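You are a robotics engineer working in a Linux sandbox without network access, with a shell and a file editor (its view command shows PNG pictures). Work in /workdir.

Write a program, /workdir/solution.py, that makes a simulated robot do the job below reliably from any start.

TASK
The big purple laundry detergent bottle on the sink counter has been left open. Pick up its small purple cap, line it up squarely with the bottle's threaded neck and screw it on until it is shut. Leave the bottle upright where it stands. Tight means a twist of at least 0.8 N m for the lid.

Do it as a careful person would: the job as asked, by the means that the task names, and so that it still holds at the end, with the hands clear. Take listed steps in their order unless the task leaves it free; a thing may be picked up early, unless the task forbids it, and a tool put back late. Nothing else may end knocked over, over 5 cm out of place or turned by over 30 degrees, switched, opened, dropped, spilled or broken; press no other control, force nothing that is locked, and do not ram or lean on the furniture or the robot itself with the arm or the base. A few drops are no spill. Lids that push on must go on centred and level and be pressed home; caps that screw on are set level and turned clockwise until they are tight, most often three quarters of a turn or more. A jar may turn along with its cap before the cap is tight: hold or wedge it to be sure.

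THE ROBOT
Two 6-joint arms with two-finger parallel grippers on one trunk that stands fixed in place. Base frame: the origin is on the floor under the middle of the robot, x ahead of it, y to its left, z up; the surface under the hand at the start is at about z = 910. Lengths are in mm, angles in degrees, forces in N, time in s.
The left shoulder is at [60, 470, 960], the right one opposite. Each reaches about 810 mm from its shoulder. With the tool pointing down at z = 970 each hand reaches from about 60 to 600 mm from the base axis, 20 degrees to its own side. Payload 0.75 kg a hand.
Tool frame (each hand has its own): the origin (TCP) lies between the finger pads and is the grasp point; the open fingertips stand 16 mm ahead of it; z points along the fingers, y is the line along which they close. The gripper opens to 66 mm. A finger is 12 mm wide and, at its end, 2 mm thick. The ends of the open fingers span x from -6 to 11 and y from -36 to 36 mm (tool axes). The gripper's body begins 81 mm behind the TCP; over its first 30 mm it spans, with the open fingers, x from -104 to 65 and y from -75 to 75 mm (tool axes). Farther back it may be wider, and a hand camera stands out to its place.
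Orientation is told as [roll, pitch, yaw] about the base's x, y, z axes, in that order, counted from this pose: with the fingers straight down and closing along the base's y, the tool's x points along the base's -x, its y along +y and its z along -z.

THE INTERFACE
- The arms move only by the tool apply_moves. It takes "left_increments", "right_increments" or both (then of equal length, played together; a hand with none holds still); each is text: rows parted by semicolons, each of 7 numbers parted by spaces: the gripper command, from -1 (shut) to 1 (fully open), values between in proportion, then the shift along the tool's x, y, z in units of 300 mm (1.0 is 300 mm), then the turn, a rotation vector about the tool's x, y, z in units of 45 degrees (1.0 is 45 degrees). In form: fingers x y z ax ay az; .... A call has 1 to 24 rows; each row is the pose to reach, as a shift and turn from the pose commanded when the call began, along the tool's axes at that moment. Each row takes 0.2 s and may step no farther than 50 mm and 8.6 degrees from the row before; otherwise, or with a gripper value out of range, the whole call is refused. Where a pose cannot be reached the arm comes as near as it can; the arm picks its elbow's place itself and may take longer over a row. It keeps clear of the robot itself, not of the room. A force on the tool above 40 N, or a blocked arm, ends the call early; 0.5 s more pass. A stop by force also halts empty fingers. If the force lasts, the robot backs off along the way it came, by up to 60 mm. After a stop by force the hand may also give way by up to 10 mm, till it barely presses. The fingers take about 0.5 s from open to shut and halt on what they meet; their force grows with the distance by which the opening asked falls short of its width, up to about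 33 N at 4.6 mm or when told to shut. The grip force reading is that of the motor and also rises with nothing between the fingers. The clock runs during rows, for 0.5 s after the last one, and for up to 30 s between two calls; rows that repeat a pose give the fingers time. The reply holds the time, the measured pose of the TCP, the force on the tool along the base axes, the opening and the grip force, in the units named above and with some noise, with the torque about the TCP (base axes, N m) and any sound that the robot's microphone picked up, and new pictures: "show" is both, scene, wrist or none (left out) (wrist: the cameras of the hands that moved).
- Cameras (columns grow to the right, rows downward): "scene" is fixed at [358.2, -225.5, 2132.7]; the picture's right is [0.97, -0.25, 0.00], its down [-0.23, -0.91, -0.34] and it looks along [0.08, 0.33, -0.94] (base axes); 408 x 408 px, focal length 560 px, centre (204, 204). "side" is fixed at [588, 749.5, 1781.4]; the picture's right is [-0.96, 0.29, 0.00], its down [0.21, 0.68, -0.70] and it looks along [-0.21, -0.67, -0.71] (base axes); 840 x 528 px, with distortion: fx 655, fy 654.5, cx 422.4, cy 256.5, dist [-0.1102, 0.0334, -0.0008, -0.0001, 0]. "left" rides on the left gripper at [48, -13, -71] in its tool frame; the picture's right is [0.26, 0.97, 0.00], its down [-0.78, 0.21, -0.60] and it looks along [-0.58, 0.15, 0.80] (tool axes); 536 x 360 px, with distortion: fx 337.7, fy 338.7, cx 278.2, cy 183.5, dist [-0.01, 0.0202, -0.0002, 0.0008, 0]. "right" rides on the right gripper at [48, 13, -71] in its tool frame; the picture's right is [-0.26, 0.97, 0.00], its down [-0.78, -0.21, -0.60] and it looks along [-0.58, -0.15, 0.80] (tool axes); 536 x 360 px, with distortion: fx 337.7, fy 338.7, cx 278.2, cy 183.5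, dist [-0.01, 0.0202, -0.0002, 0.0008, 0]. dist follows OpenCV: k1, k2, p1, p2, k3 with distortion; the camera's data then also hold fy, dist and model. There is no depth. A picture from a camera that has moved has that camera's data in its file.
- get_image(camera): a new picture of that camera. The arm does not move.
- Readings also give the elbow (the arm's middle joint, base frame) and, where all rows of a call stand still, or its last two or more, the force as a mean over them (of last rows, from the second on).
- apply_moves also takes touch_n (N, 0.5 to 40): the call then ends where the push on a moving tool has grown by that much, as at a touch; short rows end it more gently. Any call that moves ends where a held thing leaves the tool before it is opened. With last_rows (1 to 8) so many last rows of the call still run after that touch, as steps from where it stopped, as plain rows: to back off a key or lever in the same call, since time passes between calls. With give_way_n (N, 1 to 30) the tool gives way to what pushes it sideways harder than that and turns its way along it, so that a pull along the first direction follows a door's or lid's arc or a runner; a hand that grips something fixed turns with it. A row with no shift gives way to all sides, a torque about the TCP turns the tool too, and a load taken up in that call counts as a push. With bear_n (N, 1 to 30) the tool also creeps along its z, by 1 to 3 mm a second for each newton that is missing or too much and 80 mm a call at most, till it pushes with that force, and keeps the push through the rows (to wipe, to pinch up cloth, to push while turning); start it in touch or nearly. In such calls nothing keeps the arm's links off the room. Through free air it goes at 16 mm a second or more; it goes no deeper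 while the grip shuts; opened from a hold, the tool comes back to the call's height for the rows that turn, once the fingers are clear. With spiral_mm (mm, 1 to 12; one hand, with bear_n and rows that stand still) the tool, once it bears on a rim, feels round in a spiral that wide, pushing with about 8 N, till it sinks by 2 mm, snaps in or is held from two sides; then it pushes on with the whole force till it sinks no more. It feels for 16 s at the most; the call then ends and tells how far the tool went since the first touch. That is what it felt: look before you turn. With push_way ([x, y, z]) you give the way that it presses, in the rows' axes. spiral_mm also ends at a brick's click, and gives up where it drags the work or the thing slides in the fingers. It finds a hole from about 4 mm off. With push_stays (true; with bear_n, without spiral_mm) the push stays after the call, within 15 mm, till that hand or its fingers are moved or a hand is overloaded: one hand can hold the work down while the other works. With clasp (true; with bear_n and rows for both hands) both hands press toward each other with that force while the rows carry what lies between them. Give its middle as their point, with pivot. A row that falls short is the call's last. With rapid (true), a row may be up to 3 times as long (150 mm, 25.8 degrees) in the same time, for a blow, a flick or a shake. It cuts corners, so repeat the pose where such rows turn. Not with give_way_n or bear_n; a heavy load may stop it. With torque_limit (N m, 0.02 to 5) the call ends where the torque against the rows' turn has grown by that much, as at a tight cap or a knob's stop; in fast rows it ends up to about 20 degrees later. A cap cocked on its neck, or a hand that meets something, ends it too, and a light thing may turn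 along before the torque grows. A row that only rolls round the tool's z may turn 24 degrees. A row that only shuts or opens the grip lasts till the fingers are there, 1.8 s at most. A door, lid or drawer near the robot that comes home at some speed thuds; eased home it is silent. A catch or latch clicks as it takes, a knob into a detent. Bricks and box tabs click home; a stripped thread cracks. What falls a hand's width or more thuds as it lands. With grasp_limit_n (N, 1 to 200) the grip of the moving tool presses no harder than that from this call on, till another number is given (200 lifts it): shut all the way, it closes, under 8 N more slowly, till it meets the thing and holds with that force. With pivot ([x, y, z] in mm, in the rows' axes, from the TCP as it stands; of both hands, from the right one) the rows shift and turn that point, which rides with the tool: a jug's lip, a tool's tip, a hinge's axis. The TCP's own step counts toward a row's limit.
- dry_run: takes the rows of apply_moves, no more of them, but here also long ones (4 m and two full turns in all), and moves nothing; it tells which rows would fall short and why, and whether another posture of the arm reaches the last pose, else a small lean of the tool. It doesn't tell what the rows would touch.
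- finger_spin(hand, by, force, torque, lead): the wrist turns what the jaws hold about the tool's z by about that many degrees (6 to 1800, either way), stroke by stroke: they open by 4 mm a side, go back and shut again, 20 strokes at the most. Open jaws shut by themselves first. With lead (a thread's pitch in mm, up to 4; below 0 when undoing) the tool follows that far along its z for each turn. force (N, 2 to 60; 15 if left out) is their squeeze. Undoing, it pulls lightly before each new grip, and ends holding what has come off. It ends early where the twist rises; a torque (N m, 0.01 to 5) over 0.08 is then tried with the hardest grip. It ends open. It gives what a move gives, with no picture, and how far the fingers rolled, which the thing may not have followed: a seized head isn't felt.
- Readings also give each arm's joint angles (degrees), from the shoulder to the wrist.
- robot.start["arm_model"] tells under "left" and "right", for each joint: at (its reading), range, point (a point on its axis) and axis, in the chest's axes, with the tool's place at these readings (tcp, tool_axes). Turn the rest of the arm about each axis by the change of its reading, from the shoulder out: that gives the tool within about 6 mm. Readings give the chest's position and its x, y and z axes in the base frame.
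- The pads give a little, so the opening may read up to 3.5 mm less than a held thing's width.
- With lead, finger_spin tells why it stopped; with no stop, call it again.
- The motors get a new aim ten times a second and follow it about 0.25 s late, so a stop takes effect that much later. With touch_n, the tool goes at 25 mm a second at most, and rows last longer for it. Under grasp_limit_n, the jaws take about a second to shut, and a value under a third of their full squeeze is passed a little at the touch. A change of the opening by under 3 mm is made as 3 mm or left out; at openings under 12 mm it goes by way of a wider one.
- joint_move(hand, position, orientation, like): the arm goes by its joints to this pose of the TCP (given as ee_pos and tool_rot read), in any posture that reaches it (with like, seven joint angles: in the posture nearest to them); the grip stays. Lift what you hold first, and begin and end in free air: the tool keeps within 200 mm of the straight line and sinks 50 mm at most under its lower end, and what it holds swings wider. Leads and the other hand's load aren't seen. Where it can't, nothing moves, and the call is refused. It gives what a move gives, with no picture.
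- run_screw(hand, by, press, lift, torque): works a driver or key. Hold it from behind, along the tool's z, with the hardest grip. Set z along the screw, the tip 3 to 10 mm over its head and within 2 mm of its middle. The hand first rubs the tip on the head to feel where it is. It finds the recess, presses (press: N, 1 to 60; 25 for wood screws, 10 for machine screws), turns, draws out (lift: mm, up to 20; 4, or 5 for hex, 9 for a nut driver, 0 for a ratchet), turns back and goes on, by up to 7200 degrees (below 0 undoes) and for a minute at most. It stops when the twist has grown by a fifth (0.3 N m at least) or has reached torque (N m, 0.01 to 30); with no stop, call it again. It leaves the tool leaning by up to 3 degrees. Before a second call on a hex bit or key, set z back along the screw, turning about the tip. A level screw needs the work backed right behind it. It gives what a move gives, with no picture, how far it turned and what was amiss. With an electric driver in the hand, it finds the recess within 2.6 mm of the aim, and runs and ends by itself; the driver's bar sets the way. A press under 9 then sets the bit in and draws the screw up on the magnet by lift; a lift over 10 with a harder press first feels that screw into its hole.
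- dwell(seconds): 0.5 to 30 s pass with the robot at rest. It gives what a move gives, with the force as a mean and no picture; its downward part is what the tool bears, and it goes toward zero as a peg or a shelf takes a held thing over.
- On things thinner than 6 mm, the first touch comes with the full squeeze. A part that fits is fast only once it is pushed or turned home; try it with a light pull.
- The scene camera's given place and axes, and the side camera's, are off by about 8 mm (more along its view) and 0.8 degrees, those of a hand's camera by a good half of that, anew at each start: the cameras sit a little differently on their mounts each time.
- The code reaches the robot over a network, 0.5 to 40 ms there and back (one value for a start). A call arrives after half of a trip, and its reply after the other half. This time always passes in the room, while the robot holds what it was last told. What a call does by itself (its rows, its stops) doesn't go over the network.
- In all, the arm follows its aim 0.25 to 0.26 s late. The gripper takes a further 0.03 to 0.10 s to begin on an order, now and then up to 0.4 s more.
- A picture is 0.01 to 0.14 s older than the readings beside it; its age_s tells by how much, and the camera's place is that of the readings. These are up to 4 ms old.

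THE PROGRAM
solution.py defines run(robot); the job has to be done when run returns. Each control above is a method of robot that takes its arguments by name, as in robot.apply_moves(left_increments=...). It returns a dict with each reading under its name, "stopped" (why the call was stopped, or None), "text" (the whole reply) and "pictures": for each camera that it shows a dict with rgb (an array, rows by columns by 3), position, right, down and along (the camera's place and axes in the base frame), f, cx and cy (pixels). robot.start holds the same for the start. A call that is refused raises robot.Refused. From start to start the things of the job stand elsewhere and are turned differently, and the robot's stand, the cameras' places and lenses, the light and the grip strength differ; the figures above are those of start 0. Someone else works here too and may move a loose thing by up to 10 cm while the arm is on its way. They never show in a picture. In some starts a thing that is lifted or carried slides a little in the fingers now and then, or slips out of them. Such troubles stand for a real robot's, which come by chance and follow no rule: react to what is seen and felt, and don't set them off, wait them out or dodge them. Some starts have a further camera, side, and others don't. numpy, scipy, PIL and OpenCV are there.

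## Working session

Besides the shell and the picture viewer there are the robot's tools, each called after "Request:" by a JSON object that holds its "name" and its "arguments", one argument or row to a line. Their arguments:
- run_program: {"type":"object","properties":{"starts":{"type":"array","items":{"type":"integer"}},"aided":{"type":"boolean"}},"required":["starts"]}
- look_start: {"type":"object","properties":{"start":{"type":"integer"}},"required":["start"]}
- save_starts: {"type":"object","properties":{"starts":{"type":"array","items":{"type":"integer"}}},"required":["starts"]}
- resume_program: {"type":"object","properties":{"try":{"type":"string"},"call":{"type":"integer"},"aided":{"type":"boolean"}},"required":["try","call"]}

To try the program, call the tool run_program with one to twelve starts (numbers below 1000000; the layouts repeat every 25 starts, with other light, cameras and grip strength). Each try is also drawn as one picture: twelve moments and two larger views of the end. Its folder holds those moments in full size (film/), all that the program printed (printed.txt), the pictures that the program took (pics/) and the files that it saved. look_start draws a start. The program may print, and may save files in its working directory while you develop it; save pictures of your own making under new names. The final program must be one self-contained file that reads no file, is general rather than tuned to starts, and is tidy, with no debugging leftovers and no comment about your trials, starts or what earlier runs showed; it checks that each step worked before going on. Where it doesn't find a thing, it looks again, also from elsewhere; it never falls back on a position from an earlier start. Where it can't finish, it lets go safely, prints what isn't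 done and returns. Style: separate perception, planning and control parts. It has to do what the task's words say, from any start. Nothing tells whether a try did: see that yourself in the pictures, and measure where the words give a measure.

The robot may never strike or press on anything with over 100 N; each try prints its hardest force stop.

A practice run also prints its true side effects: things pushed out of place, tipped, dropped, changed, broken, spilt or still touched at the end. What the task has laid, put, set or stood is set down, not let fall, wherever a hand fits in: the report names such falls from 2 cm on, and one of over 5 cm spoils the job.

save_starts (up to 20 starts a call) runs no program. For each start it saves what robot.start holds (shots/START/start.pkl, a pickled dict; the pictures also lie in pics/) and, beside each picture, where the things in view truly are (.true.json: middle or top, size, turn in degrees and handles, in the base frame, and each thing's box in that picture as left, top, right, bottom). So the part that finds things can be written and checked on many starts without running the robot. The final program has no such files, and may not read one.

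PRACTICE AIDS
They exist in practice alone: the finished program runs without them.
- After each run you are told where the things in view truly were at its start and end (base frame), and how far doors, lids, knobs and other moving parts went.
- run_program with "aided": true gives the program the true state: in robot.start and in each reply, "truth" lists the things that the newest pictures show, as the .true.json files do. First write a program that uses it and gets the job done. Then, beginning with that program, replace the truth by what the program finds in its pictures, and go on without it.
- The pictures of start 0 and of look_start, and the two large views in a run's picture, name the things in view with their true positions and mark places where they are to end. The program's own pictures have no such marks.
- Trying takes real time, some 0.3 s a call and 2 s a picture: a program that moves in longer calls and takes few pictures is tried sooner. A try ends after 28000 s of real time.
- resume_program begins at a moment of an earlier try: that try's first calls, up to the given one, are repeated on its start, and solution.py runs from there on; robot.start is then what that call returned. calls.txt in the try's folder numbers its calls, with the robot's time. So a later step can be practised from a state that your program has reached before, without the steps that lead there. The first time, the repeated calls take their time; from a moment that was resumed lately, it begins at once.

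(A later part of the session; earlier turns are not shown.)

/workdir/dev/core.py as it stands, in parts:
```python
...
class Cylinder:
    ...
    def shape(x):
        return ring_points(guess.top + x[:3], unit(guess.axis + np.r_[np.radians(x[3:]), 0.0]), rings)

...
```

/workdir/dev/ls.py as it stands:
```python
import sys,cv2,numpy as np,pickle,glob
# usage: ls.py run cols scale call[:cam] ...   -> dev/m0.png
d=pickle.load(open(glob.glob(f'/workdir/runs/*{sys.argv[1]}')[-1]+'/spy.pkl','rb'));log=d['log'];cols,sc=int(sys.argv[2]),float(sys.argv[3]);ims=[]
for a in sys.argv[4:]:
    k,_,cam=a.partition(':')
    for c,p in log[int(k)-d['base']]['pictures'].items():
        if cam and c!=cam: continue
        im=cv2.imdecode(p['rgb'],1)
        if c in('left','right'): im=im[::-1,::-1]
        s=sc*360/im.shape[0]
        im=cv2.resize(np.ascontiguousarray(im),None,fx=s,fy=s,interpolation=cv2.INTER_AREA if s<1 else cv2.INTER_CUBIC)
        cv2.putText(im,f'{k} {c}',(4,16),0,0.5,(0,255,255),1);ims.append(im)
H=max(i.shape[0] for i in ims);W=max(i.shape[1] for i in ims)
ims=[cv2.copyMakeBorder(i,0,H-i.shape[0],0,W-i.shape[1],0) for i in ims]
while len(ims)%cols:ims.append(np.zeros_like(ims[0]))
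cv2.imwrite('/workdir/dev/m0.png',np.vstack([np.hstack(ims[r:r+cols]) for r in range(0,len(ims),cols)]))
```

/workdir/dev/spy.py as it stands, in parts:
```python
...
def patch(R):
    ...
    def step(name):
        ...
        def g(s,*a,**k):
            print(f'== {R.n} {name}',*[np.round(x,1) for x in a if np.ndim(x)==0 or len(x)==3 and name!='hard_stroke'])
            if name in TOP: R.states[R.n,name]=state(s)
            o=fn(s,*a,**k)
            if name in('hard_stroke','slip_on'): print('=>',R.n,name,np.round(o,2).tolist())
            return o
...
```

```bash
cd /workdir; sed -i 's/np.round(o,2).tolist()/np.round(np.array(o,float),2).tolist()/' dev/spy.py; for s in 0 5 6 7; do echo "--- $s"; awk '/== .* seat_cap/{f=1} /Traceback/{f=0} f' runs/024_start$s/out.txt | awk '/slip_on/{g=1} /^(v|T|==|!)/||g' | cut -c1-150 | sed 's/ moved\[[^]]*\]//; s/tilt\[ *-\?0\. *-\?0\.\]//'; tail -1 runs/024_start$s/out.txt; done
```

```text
--- 0
== 60 seat_cap
T 62 lau [541, 192, 1051] y-33 t0 lid [310, 23, 1245] y98 t14 rel 131
v 62 bottle [536.  192.6 907. ] yaw -30 match 0.73 err[-5.   0.6 -3. ] 3
v 62 bottle [536.6 194.7 907. ] yaw -34 match 0.73 err[-4.4  2.7 -3. ] -1
== 63 find_neck
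T 65 lau [541, 192, 1051] y-33 t0 lid [406, 265, 1237] y128 t16 rel 161
v 65 left cap [ 419.6  264.4 1257.4] tilt[14.4 -7.2] seen 0.61 err[13.6 -0.6  0.4]
v 65 left neck [ 551.6  192.7 1161.7]  seen 1.00 err[10.6  0.7 -0.3]
T 67 lau [541, 192, 1051] y-33 t0 lid [473, 230, 1219] y128 t11 rel 161
v 67 left cap [ 485.3  229.7 1240.4] tilt[11.  -5.2] seen 0.61 err[12.3 -0.3  1.4]
v 67 left neck [ 549.8  193.7 1163.3]  seen 0.83 err[8.8 1.7 1.3]
v 63 bottle [552.3 201.1 907. ] yaw -34 match 0.78 err[11.3  9.1 -3. ] -1
v shift [-15. -42.   0.] clutter 3085
== 67 line_up [ 549.8  193.7 1234.3]
T 69 lau [541, 192, 1051] y-33 t0 lid [493, 219, 1227] y128 t1 rel 161
v 69 left cap [ 501.5  221.1 1249.2] tilt[ 0.3 -0.1] seen 0.53 err[8.5 2.1 2.2]
T 72 lau [541, 192, 1051] y-33 t0 lid [541, 192, 1222] y128 t1 rel 161
v 72 left cap [ 548.9  193.8 1247.2] tilt[-5.8  1.4] seen 0.42 err[7.9 1.8 5.2]
v 73 right neck [ 537.7  196.9 1160.4]  seen 0.98 err[-3.3  4.9 -1.6]
v 73 right cap [ 542.2  201.7 1242.2]  seen 0.69 err[1.2 9.7 0.2]
== 73 slip_on [ 549.2  194.  1234.3]
#74 t116 l n14 p[544.8, 200.4, 1209.7] ypr[-28.6  21.1  -0.7] F[-2  3  3] T[-0.28, -0.71, -0.03] g55.5/32 q[29  2 84 -1 26  1] 
#75 t120 l n18 p[540.8, 203.3, 1209.5] ypr[-28.7  21.2  -1.1] F[12 -8 11] T[0.14, 0.16, -0.03] g55.5/31 q[29  1 85  0 26  1] 
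#76 t124 l n18 p[542.1, 203.2, 1209.5] ypr[-28.7  21.4  -1.2] F[13 -9 10] T[0.14, 0.0, -0.05] g55.5/32 q[29  1 84  1 26  1] 
#77 t128 l n18 p[542.0, 205.0, 1209.3] ypr[-28.5  21.3  -1.1] F[14 -9 11] T[0.15, 0.23, -0.08] g55.5/31 q[29  1 85  1 26  0] 
== end 77 real 189s
--- 5
== 49 seat_cap
T 51 lau [502, 111, 1052] y37 t1 lid [323, 18, 1248] y96 t19 rel 59
v 51 bottle [514.1 123.5 924. ] yaw 40 match 0.94 err[12.1 12.5 14. ] 3
v 51 bottle [513.4 124.2 924. ] yaw 42 match 0.94 err[11.4 13.2 14. ] 5
== 52 find_neck
T 58 lau [502, 111, 1052] y37 t1 lid [406, 208, 1238] y119 t21 rel 82
v 58 left cap [ 411.6  202.  1256.6] tilt[ 17.4 -11.3] seen 0.69 err[ 5.6 -6.  -1.4]
v 58 left neck [ 500.4  107.5 1163. ]  seen 0.97 err[-1.6 -3.5  1. ]
T 63 lau [502, 111, 1052] y37 t1 lid [440, 158, 1219] y117 t17 rel 80
v 63 left cap [ 444.5  153.3 1238.5] tilt[13.9 -9.6] seen 0.67 err[ 4.5 -4.7 -0.5]
v 63 left neck [ 500.7  108.1 1162.8]  seen 0.78 err[-1.3 -2.9  0.8]
v 52 bottle [502.  115.6 924. ] yaw 42 match 0.88 err[-0.   4.6 14. ] 5
v shift [-27. -36.   0.] clutter 3179
== 63 line_up [ 500.7  108.1 1233.8]
T 67 lau [502, 111, 1052] y37 t1 lid [459, 142, 1225] y117 t2 rel 80
v 67 left cap [ 456.4  138.1 1244.9] tilt[-0.4 -1.3] seen 0.49 err[-2.6 -3.9 -0.1]
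T 73 lau [502, 111, 1052] y37 t1 lid [504, 112, 1224] y118 t1 rel 81
v 73 left cap [ 501.4  107.8 1243.2] tilt[ 0.  -0.3] seen 0.47 err[-2.6 -4.2 -0.8]
v 74 right neck [ 510.   107.3 1175.5]  seen 0.99 err[ 8.  -3.7 13.5]
v 74 right cap [ 513.8  111.5 1258.2]  seen 0.32 err[ 9.8 -0.5 14.2]
== 74 slip_on [ 501.2  107.7 1233.8]
#75 t111 l n13 p[494.7, 107.9, 1211.7] ypr[-40.2   8.2   2.8] F[ 9 -7 16] T[0.28, 0.43, 0.01] g55.5/32 q[40  2 92 -1  5 -2] 
#76 t115 l n18 p[492.7, 108.9, 1212.2] ypr[-40.1   8.    3. ] F[10 -9 11] T[-0.15, 0.14, -0.01] g55.5/31 q[40  1 92 -4  4  0] 
#77 t119 l n18 p[491.7, 108.9, 1212.0] ypr[-40.3   8.1   2.8] F[ 9 -9 10] T[-0.38, -0.16, -0.03] g55.5/31 q[40  1 92 -2  5 -1] 
#78 t123 l n18 p[491.1, 109.7, 1212.2] ypr[-40.2   8.1   2.6] F[  9 -11  12] T[0.12, 0.19, -0.03] g55.5/31 q[40  1 93 -2  4 -1] 
== end 78 real 184s
--- 6
== 54 seat_cap
T 56 lau [637, 147, 1051] y117 t0 lid [327, 25, 1256] y100 t18 rel -17
v 56 bottle [638.8 154.7 909. ] yaw 120 match 0.70 err[ 1.8  7.7 -1. ] 3
v 56 bottle [637.4 153.4 909. ] yaw 116 match 0.70 err[ 0.4  6.4 -1. ] -1
== 57 find_neck
T 59 lau [637, 147, 1051] y117 t0 lid [515, 223, 1238] y130 t20 rel 13
v 59 left cap [ 519.6  217.7 1259. ] tilt[19.  -6.9] seen 0.66 err[ 4.6 -5.3  1. ]
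v 59 left neck [ 637.3  141.8 1163.9]  seen 1.00 err[ 0.3 -5.2  1.9]
T 61 lau [637, 147, 1051] y117 t0 lid [570, 183, 1220] y130 t16 rel 13
v 61 left cap [ 572.2  175.7 1242.2] tilt[15.4 -5.4] seen 0.71 err[ 2.2 -7.3  2.2]
v 61 left neck [ 634.1  140.5 1164.8]  seen 0.97 err[-2.9 -6.5  2.8]
v 57 bottle [627.8 139.2 909. ] yaw 116 match 0.94 err[-9.2 -7.8 -1. ] -1
v shift [ 15. -42.   0.] clutter 4132
== 61 line_up [ 634.1  140.5 1235.8]
T 63 lau [637, 147, 1051] y117 t0 lid [591, 173, 1230] y130 t0 rel 13
v 63 left cap [ 589.   171.2 1252.9] tilt[0.5 0. ] seen 0.65 err[-2.  -1.8  2.9]
T 69 lau [637, 147, 1051] y117 t0 lid [636, 142, 1223] y129 t1 rel 12
v 69 left cap [ 634.1  139.8 1246. ] tilt[0.  0.3] seen 0.71 err[-1.9 -2.2  3. ]
v 70 right neck [ 639.9  154.  1161.8]  seen 0.95 err[ 2.9  7.  -0.2]
v 70 right cap [ 640.5  149.8 1243.7]  seen 0.66 err[4.5 7.8 0.7]
T 77 lau [637, 147, 1051] y117 t0 lid [635, 143, 1223] y129 t1 rel 12
v 77 left cap [ 633.   141.5 1246.5] tilt[-0.1  0.2] seen 0.68 err[-2.  -1.5  3.5]
v 78 right neck [ 640.2  154.1 1161.9]  seen 0.97 err[ 3.2  7.1 -0.1]
v 78 right cap [ 639.5  152.2 1244.5]  seen 0.70 err[4.5 9.2 1.5]
== 78 slip_on [ 632.3  141.6 1235.8]
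#79 t116 l n14 p[630.3, 153.1, 1208.0] ypr[-28.8   9.4  -0.7] F[ 18 -11  12] T[0.32, 0.29, 0.01] g55.9/32 q[29 19 67 -1 13  2] 
#80 t120 l n18 p[630.3, 156.0, 1207.4] ypr[-28.6   9.4  -0.3] F[ 19 -10  11] T[0.16, 0.2, -0.03] g55.9/31 q[29 19 68 -1 13  2] 
#81 t124 l n18 p[631.4, 157.1, 1207.4] ypr[-28.5   9.4  -0.7] F[ 19 -10  10] T[0.14, 0.25, -0.01] g55.9/32 q[29 19 68  0 12  1] 
#82 t128 l n18 p[631.7, 155.6, 1207.4] ypr[-28.7   9.1  -0.6] F[ 20 -11  11] T[0.15, 0.2, -0.01] g55.9/32 q[29 19 68  0 12  1] 
== end 82 real 194s
--- 7
== 51 seat_cap
T 53 lau [624, 170, 1051] y139 t0 lid [333, 26, 1255] y95 t17 rel -44
v 53 bottle [619.2 172.8 906. ] yaw 140 match 0.69 err[-4.8  2.8 -4. ] 1
v 53 bottle [620.6 174.3 906. ] yaw 138 match 0.70 err[-3.4  4.3 -4. ] -1
== 54 find_neck
T 56 lau [624, 170, 1051] y139 t0 lid [504, 241, 1241] y127 t18 rel -12
v 56 left cap [ 503.2  232.6 1260.8] tilt[17.  -7.8] seen 0.74 err[-0.8 -8.4 -0.2]
v 56 left neck [ 617.7  163.7 1163.4]  seen 1.00 err[-6.3 -6.3  1.4]
T 58 lau [624, 170, 1051] y139 t0 lid [554, 207, 1224] y126 t15 rel -13
v 58 left cap [ 551.7  198.4 1243.1] tilt[14.3 -6.4] seen 0.72 err[-2.3 -8.6 -0.9]
v 58 left neck [ 616.3  163.5 1162.1]  seen 1.00 err[-7.7 -6.5  0.1]
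v 54 bottle [636.2 163.  906. ] yaw 138 match 0.85 err[12.2 -7.  -4. ] -1
v shift [-15. -18.   0.] clutter 1990
== 58 line_up [ 616.3  163.5 1233.1]
T 60 lau [624, 170, 1051] y139 t0 lid [576, 197, 1228] y127 t1 rel -12
v 60 left cap [ 570.5  193.2 1249.2] tilt[ 0.3 -0.2] seen 0.69 err[-5.5 -3.8  1.2]
T 62 lau [624, 170, 1051] y139 t0 lid [622, 166, 1222] y126 t1 rel -13
v 62 left cap [ 615.5  162.7 1243.3] tilt[-0.5  0.3] seen 0.74 err[-6.5 -3.3  1.3]
T 63 lau [624, 170, 1051] y139 t0 lid [622, 166, 1223] y126 t1 rel -13
v 63 right neck [ 625.   178.8 1158.5]  seen 1.00 err[ 1.   8.8 -3.5]
v 63 right cap [ 625.3  177.7 1240.5]  seen 0.72 err[ 3.3 11.7 -2.5]
== 63 slip_on [ 615.8  163.8 1233.1]
#64 t100 l n14 p[609.3, 170.4, 1212.8] ypr[-28.9   9.3   2. ] F[13 -8  5] T[-0.1, -0.19, -0.01] g55.7/31 q[29 14 75  0 11 -2] 
#65 t104 l n18 p[609.7, 174.1, 1212.1] ypr[-29.    9.5   2. ] F[12 -8  8] T[0.17, -0.04, 0.0] g55.7/31 q[28 13 75  2 11 -4] 
#66 t108 l n18 p[611.9, 175.2, 1211.9] ypr[-28.4   9.4   1.9] F[18 -9  9] T[0.09, 0.31, 0.06] g55.7/31 q[28 14 75  0 11 -2] 
#67 t112 l n18 p[611.7, 175.1, 1212.2] ypr[-28.5   9.3   2.2] F[ 18 -10  10] T[0.18, 0.2, -0.03] g55.7/31 q[28 14 75  0 11 -2] 
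== end 67 real 162s
```

```bash
cd /workdir; for s in 6 7; do echo "--- $s"; grep -E "^l " runs/024_start$s/out.txt | tr '\n' ';' | sed 's/  */ /g'; echo; done; for s in 2 5; do echo "--- $s"; grep -B3 -A2 -E "^! .*STOP" runs/024_start$s/out.txt | cut -c1-170; done; grep -h "v mount" runs/024*/out.txt | tr '\n' ';'; python3 dev/ls.py 024_start0 2 1 69 72; cp dev/m0.png dev/m1.png;  python3 dev/ls.py 024_start5 2 1 73 74; python3 -c "
import cv2,numpy as np;cv2.imwrite('dev/m0.png',np.vstack([cv2.imread('dev/m1.png'),cv2.imread('dev/m0.png')]))"
```

```text
--- 6
l 5 corr [ 3.3 -0.1 -0.3] sd 0.29;l 9 corr [-1.8 -0.3 1.8] sd 0.32;l 11 corr [-0.4 -0.2 -0.1] sd 0.24;l 13 corr [-0.1 -0. -0.3] sd 0.24;l 15 corr [-0. -0.2 0. ] sd 0.29;l 18 corr [ 1.5 -0.7 4.4] sd 0.50;l 22 corr [ 0.4 0.3 -0.3] sd 0.91;l 26 corr [ 0.1 -0.3 -0.5] sd 0.89;l 36 corr [-0.1 0.1 0.5] sd 0.21;l 37 corr [-0.2 0.2 -0.1] sd 0.23;l 39 corr [-0. 0.1 -0. ] sd 0.26;l 42 corr [ 0.1 0.2 -0.1] sd 0.31;l 56 corr [-0.1 0.2 -0.3] sd 0.24;l 59 corr [ 0.1 -0. 0.1] sd 0.31;l 61 corr [-0. -0.1 -0.8] sd 0.24;l 63 corr [0.2 0. 0.5] sd 0.33;l 69 corr [0. 0.1 0. ] sd 0.28;l 70 corr [-0. 0.3 0.1] sd 0.34;l 77 corr [-0. -0.1 0.1] sd 0.29;l 78 corr [-0.1 -0.1 0.1] sd 0.32;
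--- 7
l 5 corr [-0.2 1.2 0.7] sd 0.27;l 9 corr [ 3.6 1.3 -0.7] sd 0.26;l 11 corr [-0. -0.6 0.6] sd 0.22;l 13 corr [-0. 0.1 -0.3] sd 0.20;l 15 corr [-0. -0. 0.1] sd 0.26;l 18 corr [ 0.3 -0. -0.3] sd 0.65;l 22 corr [ 0.2 -0.6 -0. ] sd 0.70;l 25 corr [-0.1 0.4 0.1] sd 0.82;l 34 corr [-0. 0.3 0. ] sd 0.25;l 35 corr [-0.2 0.1 0. ] sd 0.20;l 37 corr [ 0. 0.1 -0.2] sd 0.25;l 40 corr [-0. 0.1 -0.2] sd 0.27;l 53 corr [ 0. 0.1 -0.1] sd 0.25;l 56 corr [0.2 0.2 0. ] sd 0.27;l 58 corr [ 0. 0.3 -0.1] sd 0.18;l 60 corr [ 0.2 -0.2 0.1] sd 0.29;l 62 corr [-0. -0.2 -0. ] sd 0.30;l 63 corr [ 0. 0. -0.3] sd 0.36;
--- 2
#43 t67 r n1 p[395.3, -101.5, 1238.1] ypr[53.2 54.6 -4.2] F[ 8  4 11] T[-0.25, 0.81, 0.29] g65.0/0 q[48 14 42  0 88 -7] 
#44 t69 r n7 p[378.2, -120.7, 1254.7] ypr[53.6 54.8 -3.9] F[14 17 18] T[0.03, -0.09, -0.14] g65.5/0 q[48 10 44  0 90 -7] 
#45 t70 r n7 p[351.4, -142.5, 1255.2] ypr[52.6 51.8 -2.8] F[-10 -11 -17] T[0.16, -0.28, -0.04] g65.5/0 q[48 -1 60  1 82 -6] 
! 45 STOP stopped in row 4 (right hand): the force on the tool passed its limit at 40 N (the readings are from after the stop) (hand on the other arm); the commanded pose
#46 t72 r n6 p[308.6, -197.1, 1268.2] ypr[53.2 48.2 -5.2] F[ 8 10 14] T[-0.21, 0.33, 0.03] g65.5/0 q[ 48 -15  75   0  79  -8] 
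g 46 r miss [-0.   1.6  5.8] lag [-0.2 -2.7 -0.8  0.  -0.4 -0.2][ 0.  -0.3  0.4  0.1  0.2  0.1]
--- 5
#43 t66 r n1 p[393.1, -97.3, 1223.0] ypr[45.1 57.9  2.2] F[ 8  6 13] T[-0.17, 0.88, 0.29] g65.0/0 q[48 16 42  0 90  4] 
#44 t68 r n7 p[375.8, -115.1, 1240.1] ypr[45.  57.7  2.3] F[16 18 19] T[0.29, -0.17, 0.03] g65.6/0 q[48 12 44  0 92  4] 
#45 t69 r n7 p[349.7, -138.8, 1240.4] ypr[45. 55.  3.] F[-11 -12 -18] T[0.16, -0.31, -0.03] g65.6/0 q[49  1 60  0 84  5] 
! 45 STOP stopped in row 4 (right hand): the force on the tool passed its limit at 40 N (the readings are from after the stop) (hand on the other arm); the commanded pose
#46 t71 r n6 p[306.9, -191.0, 1255.3] ypr[47.2 51.1  1.3] F[ 9 10 15] T[-0.23, 0.35, 0.05] g65.6/0 q[ 48 -14  75   0  80   2] 
g 46 r miss [1.7 1.4 6.2] lag [ 0.1 -2.7 -0.6 -0.2 -0.3 -0.1][ 0.1 -0.3  0.5 -0.1  0.1  0. ]
v mount [ 1.  -0.3  0.2] seen 0.94;v mount [ 0.4  1.3 -5.5] seen 0.92;v mount [1.3 2.  2.7] seen 0.97;v mount [-2.4  4.8  3. ] seen 0.72;v mount [-4.5  7.3  2.3] seen 0.98;v mount [-0.5 -1.9  3.6] seen 0.89;v mount [-0.1  3.3 -1.6] seen 1.00;v mount [-8.8  1.2  0.9] seen 0.91;v mount [-4.   2.  -0.4] seen 1.00;v mount [ 4.   2.4 -2.9] seen 0.94;v mount [ 6.2 -3.   1. ] seen 0.94;v mount [2.2 2.5 0. ] seen 0.86;v mount [ 1.4 -0.3 -1.7] seen 0.92;v mount [-2.  -0.3  1.5] seen 0.84;v mount [ 3.8 -0.2 -3.2] seen 0.95;v mount [ 0.3  2.9 -5.1] seen 0.88;
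```

View /workdir/dev/m0.png

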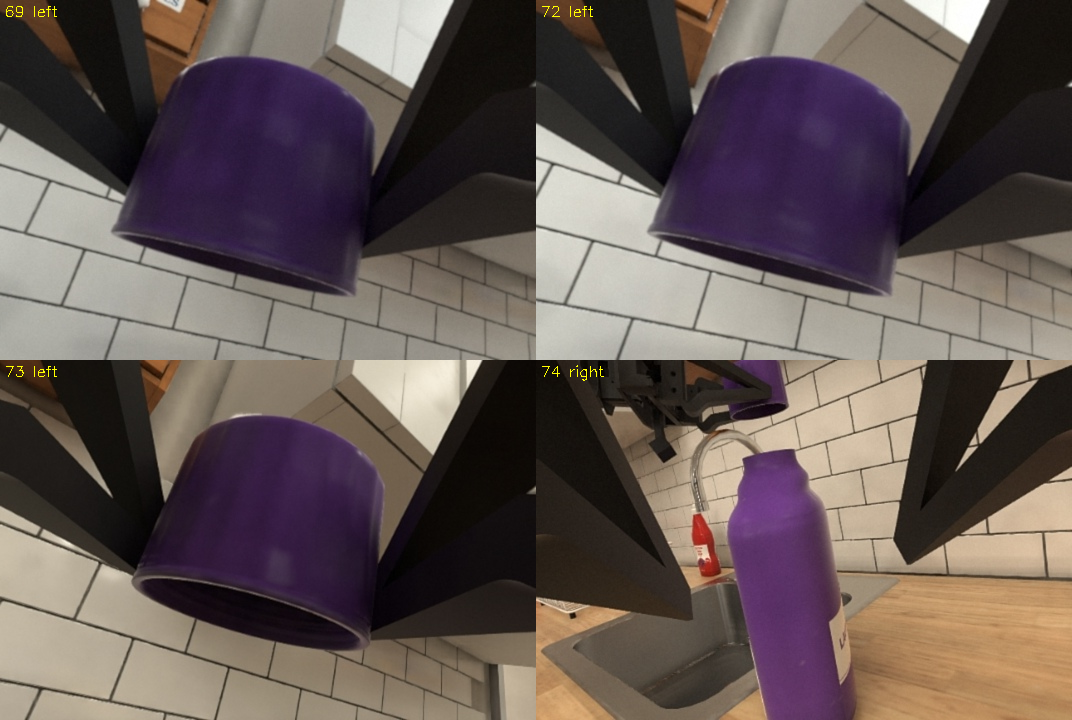

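```bash
cd /workdir; ls runs/024_start5/film runs/024_start2/film; for s in 0 1 2 3 5 6 7 8; do echo "--- $s"; awk '/== .* pass_cap/{f=1} /seat_cap/{f=0} f' runs/024_start$s/out.txt | grep -E "^(#|v)" | tail -9 | cut -c1-125 | head -8; done
```

```text
runs/024_start2/film:
00_0s.png
01_5s.png
02_18s.png
03_29s.png
04_41s.png
05_52s.png
06_65s.png
07_75s.png
08_86s.png
09_98s.png
10_109s.png
11_121s.png

runs/024_start5/film:
00_0s.png
01_6s.png
02_18s.png
03_28s.png
04_43s.png
05_57s.png
06_68s.png
07_79s.png
08_85s.png
09_97s.png
10_111s.png
11_123s.png
--- 0
#53 t83 l n1 p[386.8, -68.6, 1206.4] ypr[-60.1  20.1   4.2] F[-5 11 -2] T[0.47, 0.19, 0.03] g66.0/0 q[59 17 64  0 29 -4] show
v 53 left cap [ 400.6  -99.9 1233.5] moved[-2.4 -0.4  0.1] tilt[-3.5 -3.8] seen 0.77 err[6.6 1.1 2.5]
#54 t84 l n6 p[402.7, -91.3, 1208.5] ypr[-60.2  18.3   4.3] F[-12  19 -11] T[-0.35, -0.29, 0.02] g66.0/0 q[58 24 55  0 30 -5]
#55 t86 l n1 p[402.6, -92.1, 1207.6] ypr[-60.5  18.3   5.3] F[-9 13 -2] T[-0.56, -0.6, -0.16] g55.8/33 q[59 24 55  0 30 -6] 
#56 t87 r n2 p[394.5, -98.9, 1236.9] ypr[49.7 54.8 -1.1] F[ -4  -5 -11] T[0.14, -0.09, 0.03] g55.5/33 q[48 15 42  0 88 -2] 
#57 t88 r n1 p[397.9, -101.8, 1236.9] ypr[49.2 54.8 -1.6] F[7 3 6] T[0.03, 0.53, 0.26] g65.5/0 q[48 15 42  0 88 -2] 
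#58 t90 r n6 p[378.2, -120.1, 1255.7] ypr[49.3 54.4 -1.1] F[13 17 15] T[0.23, -0.21, -0.09] g66.0/0 q[48 10 45  0 90 -2] 
#59 t91 r n7 p[308.7, -200.7, 1262.1] ypr[48.9 48.9 -1.6] F[ 7  9 13] T[-0.34, 0.2, -0.06] g66.0/0 q[ 47 -16  77   0  78  -2]
--- 1
#38 t60 l n1 p[378.3, -84.3, 1224.2] ypr[-59.2  15.9  -3.1] F[  8 -14   3] T[-0.34, -0.27, 0.0] g66.0/0 q[60 18 61  0 26  3] 
v 38 left cap [ 394.5 -109.1 1242.7] moved[-1.5  0.4  0.4] tilt[0.1 0.2] seen 0.76 err[-0.5  1.9  0.7]
#39 t62 l n6 p[391.6, -108.1, 1223.5] ypr[-59.7  13.6  -2.3] F[-9 14 -7] T[-0.11, -0.16, -0.02] g66.0/0 q[60 24 53  0 26  2] 
#40 t63 l n1 p[392.6, -108.0, 1222.3] ypr[-60.   13.7  -0.2] F[-6 13  0] T[0.2, -0.39, -0.11] g56.2/33 q[60 25 53  0 26  0] 
#41 t64 r n2 p[394.3, -103.8, 1243.4] ypr[45.3 53.9  1.7] F[-13 -14 -26] T[0.1, -0.04, -0.02] g55.5/33 q[48 14 42  0 88  3] 
#42 t65 r n1 p[398.0, -106.8, 1244.7] ypr[44.9 53.7  1.5] F[5 2 8] T[-0.34, 0.62, 0.23] g65.0/0 q[47 14 42  0 88  3] 
#43 t67 r n7 p[381.2, -125.5, 1260.4] ypr[44.5 53.7  1.9] F[14 16 17] T[0.29, -0.27, -0.06] g65.5/0 q[47 10 44  0 90  3] 
#44 t69 r n7 p[307.3, -199.9, 1267.3] ypr[45.4 47.9  1.8] F[ 8 11 14] T[-0.39, 0.29, -0.1] g65.5/0 q[ 48 -16  76   0  78   3]
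--- 2
#41 t65 l n1 p[389.0, -97.3, 1219.9] ypr[-59.3  13.3  -1.4] F[ 5 -8  0] T[0.29, -0.29, -0.02] g56.2/32 q[60 22 59 -1 23  2] 
#42 t66 r n2 p[392.4, -98.4, 1237.4] ypr[53.7 54.7 -4. ] F[1 2 2] T[-0.41, 0.49, 0.06] g55.4/33 q[48 14 42  0 88 -7] 
#43 t67 r n1 p[395.3, -101.5, 1238.1] ypr[53.2 54.6 -4.2] F[ 8  4 11] T[-0.25, 0.81, 0.29] g65.0/0 q[48 14 42  0 88 -7] 
#44 t69 r n7 p[378.2, -120.7, 1254.7] ypr[53.6 54.8 -3.9] F[14 17 18] T[0.03, -0.09, -0.14] g65.5/0 q[48 10 44  0 90 -7] 
#45 t70 r n7 p[351.4, -142.5, 1255.2] ypr[52.6 51.8 -2.8] F[-10 -11 -17] T[0.16, -0.28, -0.04] g65.5/0 q[48 -1 60  1 82 -6] 
#46 t72 r n6 p[308.6, -197.1, 1268.2] ypr[53.2 48.2 -5.2] F[ 8 10 14] T[-0.21, 0.33, 0.03] g65.5/0 q[ 48 -15  75   0  79  -8]
#47 t74 l n9 p[309.7, 5.9, 1235.4] ypr[-60.1  29.8  -3.1] F[  8 -16  10] T[-0.3, -0.24, 0.05] g55.9/32 q[62  1 75  0 44  3] 
#48 t75 l n3 p[319.5, 13.9, 1237.2] ypr[-58.6  29.9  -3.3] F[ 1 -2 -7] T[-0.15, -0.18, 0.05] g55.9/32 q[60  0 75  0 45  3] 
--- 3
v 39 left cap [ 379.8  -96.2 1241.7] moved[-2.6 -0.4 -0.3] tilt[-0.3 -0. ] seen 0.68 err[-2.2  4.8  2.7]
#40 t63 l n6 p[384.5, -88.8, 1219.7] ypr[-58.8  13.8  -4.2] F[-12  19  -9] T[0.39, 0.14, -0.05] g66.1/0 q[60 19 62  0 22  4] 
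#41 t64 l n3 p[383.8, -89.6, 1220.2] ypr[-58.8  13.5  -4.3] F[-9 19 -8] T[0.38, 0.21, -0.04] g66.1/0 q[60 19 62  0 22  5] 
#42 t65 l n1 p[384.4, -90.8, 1219.1] ypr[-59.2  13.5  -2.8] F[-10  14  -4] T[-0.22, -0.77, 0.22] g56.3/33 q[60 20 62  0 22  3
#43 t66 r n2 p[387.3, -100.7, 1230.4] ypr[53.1 57.  -3.4] F[5 4 7] T[-0.05, 0.3, 0.19] g56.6/33 q[49 14 43  0 90 -6] 
#44 t67 r n1 p[390.1, -103.8, 1230.8] ypr[52.7 56.9 -3.6] F[5 1 4] T[0.09, 0.22, 0.15] g65.5/0 q[48 14 43 -1 90 -6] 
#45 t69 r n7 p[374.4, -123.8, 1246.9] ypr[52.8 56.9 -3.1] F[13 15 16] T[0.17, -0.24, -0.1] g66.1/0 q[48 10 46  0 91 -6] 
#46 t71 r n7 p[305.2, -205.9, 1254.4] ypr[51.8 51.7 -3.5] F[ 7 10 12] T[-0.24, 0.14, -0.06] g66.1/0 q[ 47 -16  77   0  81  -6
--- 5
#41 t64 l n1 p[374.7, -95.7, 1206.4] ypr[-61.2  13.8   2.8] F[-1  0 -4] T[-0.48, -1.1, 0.13] g56.2/33 q[61 19 65 -1 20 -2] 
#42 t65 r n2 p[389.8, -94.4, 1222.2] ypr[45.6 58.   2.3] F[-3 -5 -6] T[0.03, 0.64, 0.23] g55.5/31 q[48 16 42  0 90  4] 
#43 t66 r n1 p[393.1, -97.3, 1223.0] ypr[45.1 57.9  2.2] F[ 8  6 13] T[-0.17, 0.88, 0.29] g65.0/0 q[48 16 42  0 90  4] 
#44 t68 r n7 p[375.8, -115.1, 1240.1] ypr[45.  57.7  2.3] F[16 18 19] T[0.29, -0.17, 0.03] g65.6/0 q[48 12 44  0 92  4] 
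#45 t69 r n7 p[349.7, -138.8, 1240.4] ypr[45. 55.  3.] F[-11 -12 -18] T[0.16, -0.31, -0.03] g65.6/0 q[49  1 60  0 84  5] 
#46 t71 r n6 p[306.9, -191.0, 1255.3] ypr[47.2 51.1  1.3] F[ 9 10 15] T[-0.23, 0.35, 0.05] g65.6/0 q[ 48 -14  75   0  80   2]
#47 t74 l n9 p[301.0, 7.2, 1239.9] ypr[-63.7  30.3   2. ] F[  8 -16   9] T[-0.39, -0.13, 0.02] g56.0/32 q[62  0 74  0 46 -3] 
#48 t75 l n3 p[309.6, 12.4, 1244.7] ypr[-62.6  29.8   2.1] F[ 1 -3 -4] T[0.21, 0.19, -0.01] g56.0/32 q[61  0 74  0 46 -2] 
--- 6
#46 t70 l n3 p[390.8, -92.9, 1211.6] ypr[-58.9  15.3  -2.1] F[ -4   4 -14] T[-0.33, -0.5, 0.02] g66.1/0 q[60 21 60  0 24  2] 
#47 t71 l n3 p[390.6, -92.8, 1212.5] ypr[-59.1  15.4  -2.1] F[ 0 -5 -7] T[-0.2, -0.42, 0.01] g66.1/0 q[60 21 60  0 24  2] 
#48 t72 l n3 p[390.9, -92.9, 1212.4] ypr[-58.8  15.1  -2.7] F[ 10 -19   3] T[-0.19, -0.3, 0.05] g66.1/0 q[60 21 60  0 24  3] 
#49 t73 l n1 p[392.1, -92.0, 1211.2] ypr[-59.   15.3  -0.7] F[ 5 -7  0] T[-0.55, -1.06, -0.11] g56.2/33 q[60 21 60 -1 24  2] 
#50 t74 r n2 p[392.0, -95.8, 1231.1] ypr[45.7 55.9  2.5] F[ 9  9 15] T[-0.57, 0.79, 0.12] g55.5/33 q[48 15 42  1 89  4] 
#51 t75 r n1 p[395.2, -99.0, 1231.7] ypr[45.1 55.8  2.2] F[7 4 8] T[-0.26, 0.87, 0.25] g65.0/0 q[48 15 42  0 89  3] 
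#52 t77 r n6 p[379.1, -117.7, 1247.9] ypr[44.6 55.8  2.2] F[7 9 4] T[0.28, -0.22, -0.07] g65.4/0 q[48 11 44  0 90  4] 
#53 t79 r n7 p[308.9, -195.2, 1255.9] ypr[46.  49.8  1.3] F[ 7  9 13] T[-0.33, 0.21, -0.1] g65.4/0 q[ 48 -15  77   0  78   2]
--- 7
#43 t67 l n3 p[383.8, -101.7, 1214.5] ypr[-60.9  14.7   1.1] F[ 10 -18   6] T[0.43, -0.01, -0.04] g65.9/0 q[60 22 58  0 24 -2
#44 t68 l n3 p[383.9, -101.7, 1214.5] ypr[-60.5  14.6   0.8] F[ 12 -20   6] T[0.4, 0.13, -0.05] g65.9/0 q[60 22 59  0 24  0] 
#45 t70 l n3 p[384.2, -101.5, 1215.8] ypr[-60.8  14.2   1.9] F[  6 -15   0] T[0.43, -0.06, -0.02] g65.9/0 q[60 22 59  0 24 -2
#46 t71 l n1 p[384.1, -101.4, 1216.1] ypr[-61.   14.1   3.2] F[  8 -16   2] T[0.45, -0.39, 0.13] g56.2/33 q[61 22 59 -1 24 -2
#47 t72 r n2 p[395.3, -98.5, 1233.4] ypr[50.6 48.3 -2.2] F[11 12 17] T[-0.48, 0.73, 0.24] g55.7/32 q[48  8 56  0 75 -4] 
#48 t73 r n1 p[398.2, -101.9, 1234.7] ypr[49.8 47.9 -2.3] F[5 0 4] T[0.17, 0.34, 0.28] g65.1/0 q[48  7 56  0 74 -3] 
#49 t74 r n7 p[381.0, -124.0, 1248.4] ypr[49.9 48.9 -2.4] F[10 14 12] T[0.21, -0.26, -0.06] g65.6/0 q[47  3 58  0 77 -4] 
#50 t76 r n7 p[312.0, -198.0, 1258.0] ypr[50.8 49.9 -3.1] F[ 8 10 13] T[0.16, -0.01, 0.02] g65.6/0 q[ 47 -15  76   0  79  -5]
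--- 8
#39 t60 l n1 p[373.9, -68.1, 1202.6] ypr[-61.   18.3   3.3] F[ 3 -5 -5] T[0.11, 0.01, 0.03] g65.9/0 q[60 15 69  1 24 -4] show
v 39 left cap [ 393.3  -94.8 1233.5] moved[-1.5 -0.3 -0.1] tilt[ 0.3 -0. ] seen 0.72 err[ 4.3 -2.8  0.5]
#40 t62 l n6 p[388.3, -93.1, 1198.3] ypr[-60.7  16.6   4.2] F[-11  19  -8] T[0.31, 0.24, -0.04] g65.9/0 q[60 21 62 -1 24 -4] 
#41 t64 l n1 p[389.0, -93.6, 1197.2] ypr[-61.   16.6   5.6] F[-6 12  1] T[0.21, -0.28, -0.13] g55.9/33 q[60 21 62 -1 24 -5] 
#42 t64 r n2 p[392.0, -95.0, 1224.7] ypr[46.7 56.9  1.4] F[14 14 22] T[-0.52, 0.81, 0.24] g55.6/33 q[48 16 42  0 89  2] 
#43 t66 r n1 p[393.2, -98.1, 1227.3] ypr[46.5 56.8  1.2] F[-12 -16 -19] T[0.34, -0.22, 0.09] g65.3/0 q[48 15 42  0 89  2] 
#44 t68 r n7 p[375.9, -115.6, 1243.9] ypr[46.1 56.8  1.6] F[14 16 16] T[0.34, -0.24, 0.01] g65.5/0 q[48 11 45  0 91  2] 
#45 t70 r n7 p[306.3, -192.3, 1252.9] ypr[47.1 50.9  0.8] F[10  9 14] T[-0.29, 0.4, 0.02] g65.5/0 q[ 49 -15  76   0  79   2] 
```

View /workdir/runs/024_start5/film.png

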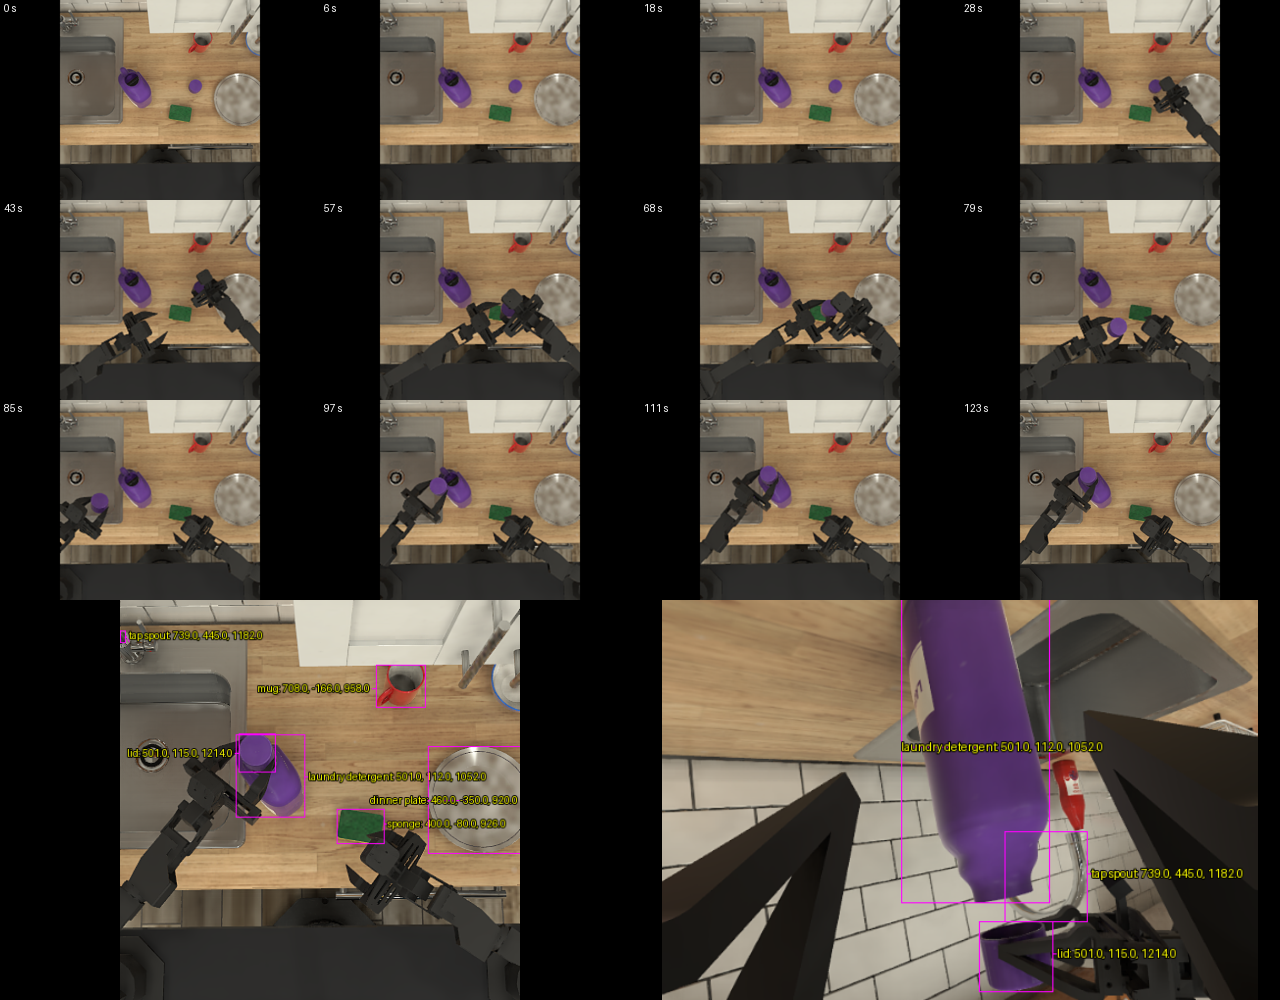

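```bash
cd /workdir; python3 - <<'E'
import cv2,numpy as np
a=[cv2.imread(f'runs/024_start5/film/{n}.png') for n in('05_57s','06_68s')]+[cv2.imread(f'runs/024_start2/film/06_65s.png')]
print([x.shape for x in a])
def g(x):
    h,w=x.shape[:2];c=x[int(h*.38):int(h*.82),int(w*.25):int(w*.85)];c=(255*(c/255.)**0.5).astype(np.uint8);return cv2.resize(c,(720,528),interpolation=cv2.INTER_CUBIC)
cv2.imwrite('dev/m1.png',np.hstack([g(a[1]),g(a[2])]))
E
python3 dev/ls.py 024_start1 2 1.343 36 38; python3 -c "
import cv2,numpy as np;a=cv2.imread('dev/m1.png');b=cv2.imread('dev/m0.png');b=(255*(b/255.)**0.55).astype(np.uint8);cv2.imwrite('dev/m0.png',np.vstack([a,cv2.resize(b,(1440,484))]))"
```

```text
[(400, 640, 3), (400, 640, 3), (400, 640, 3)]
```

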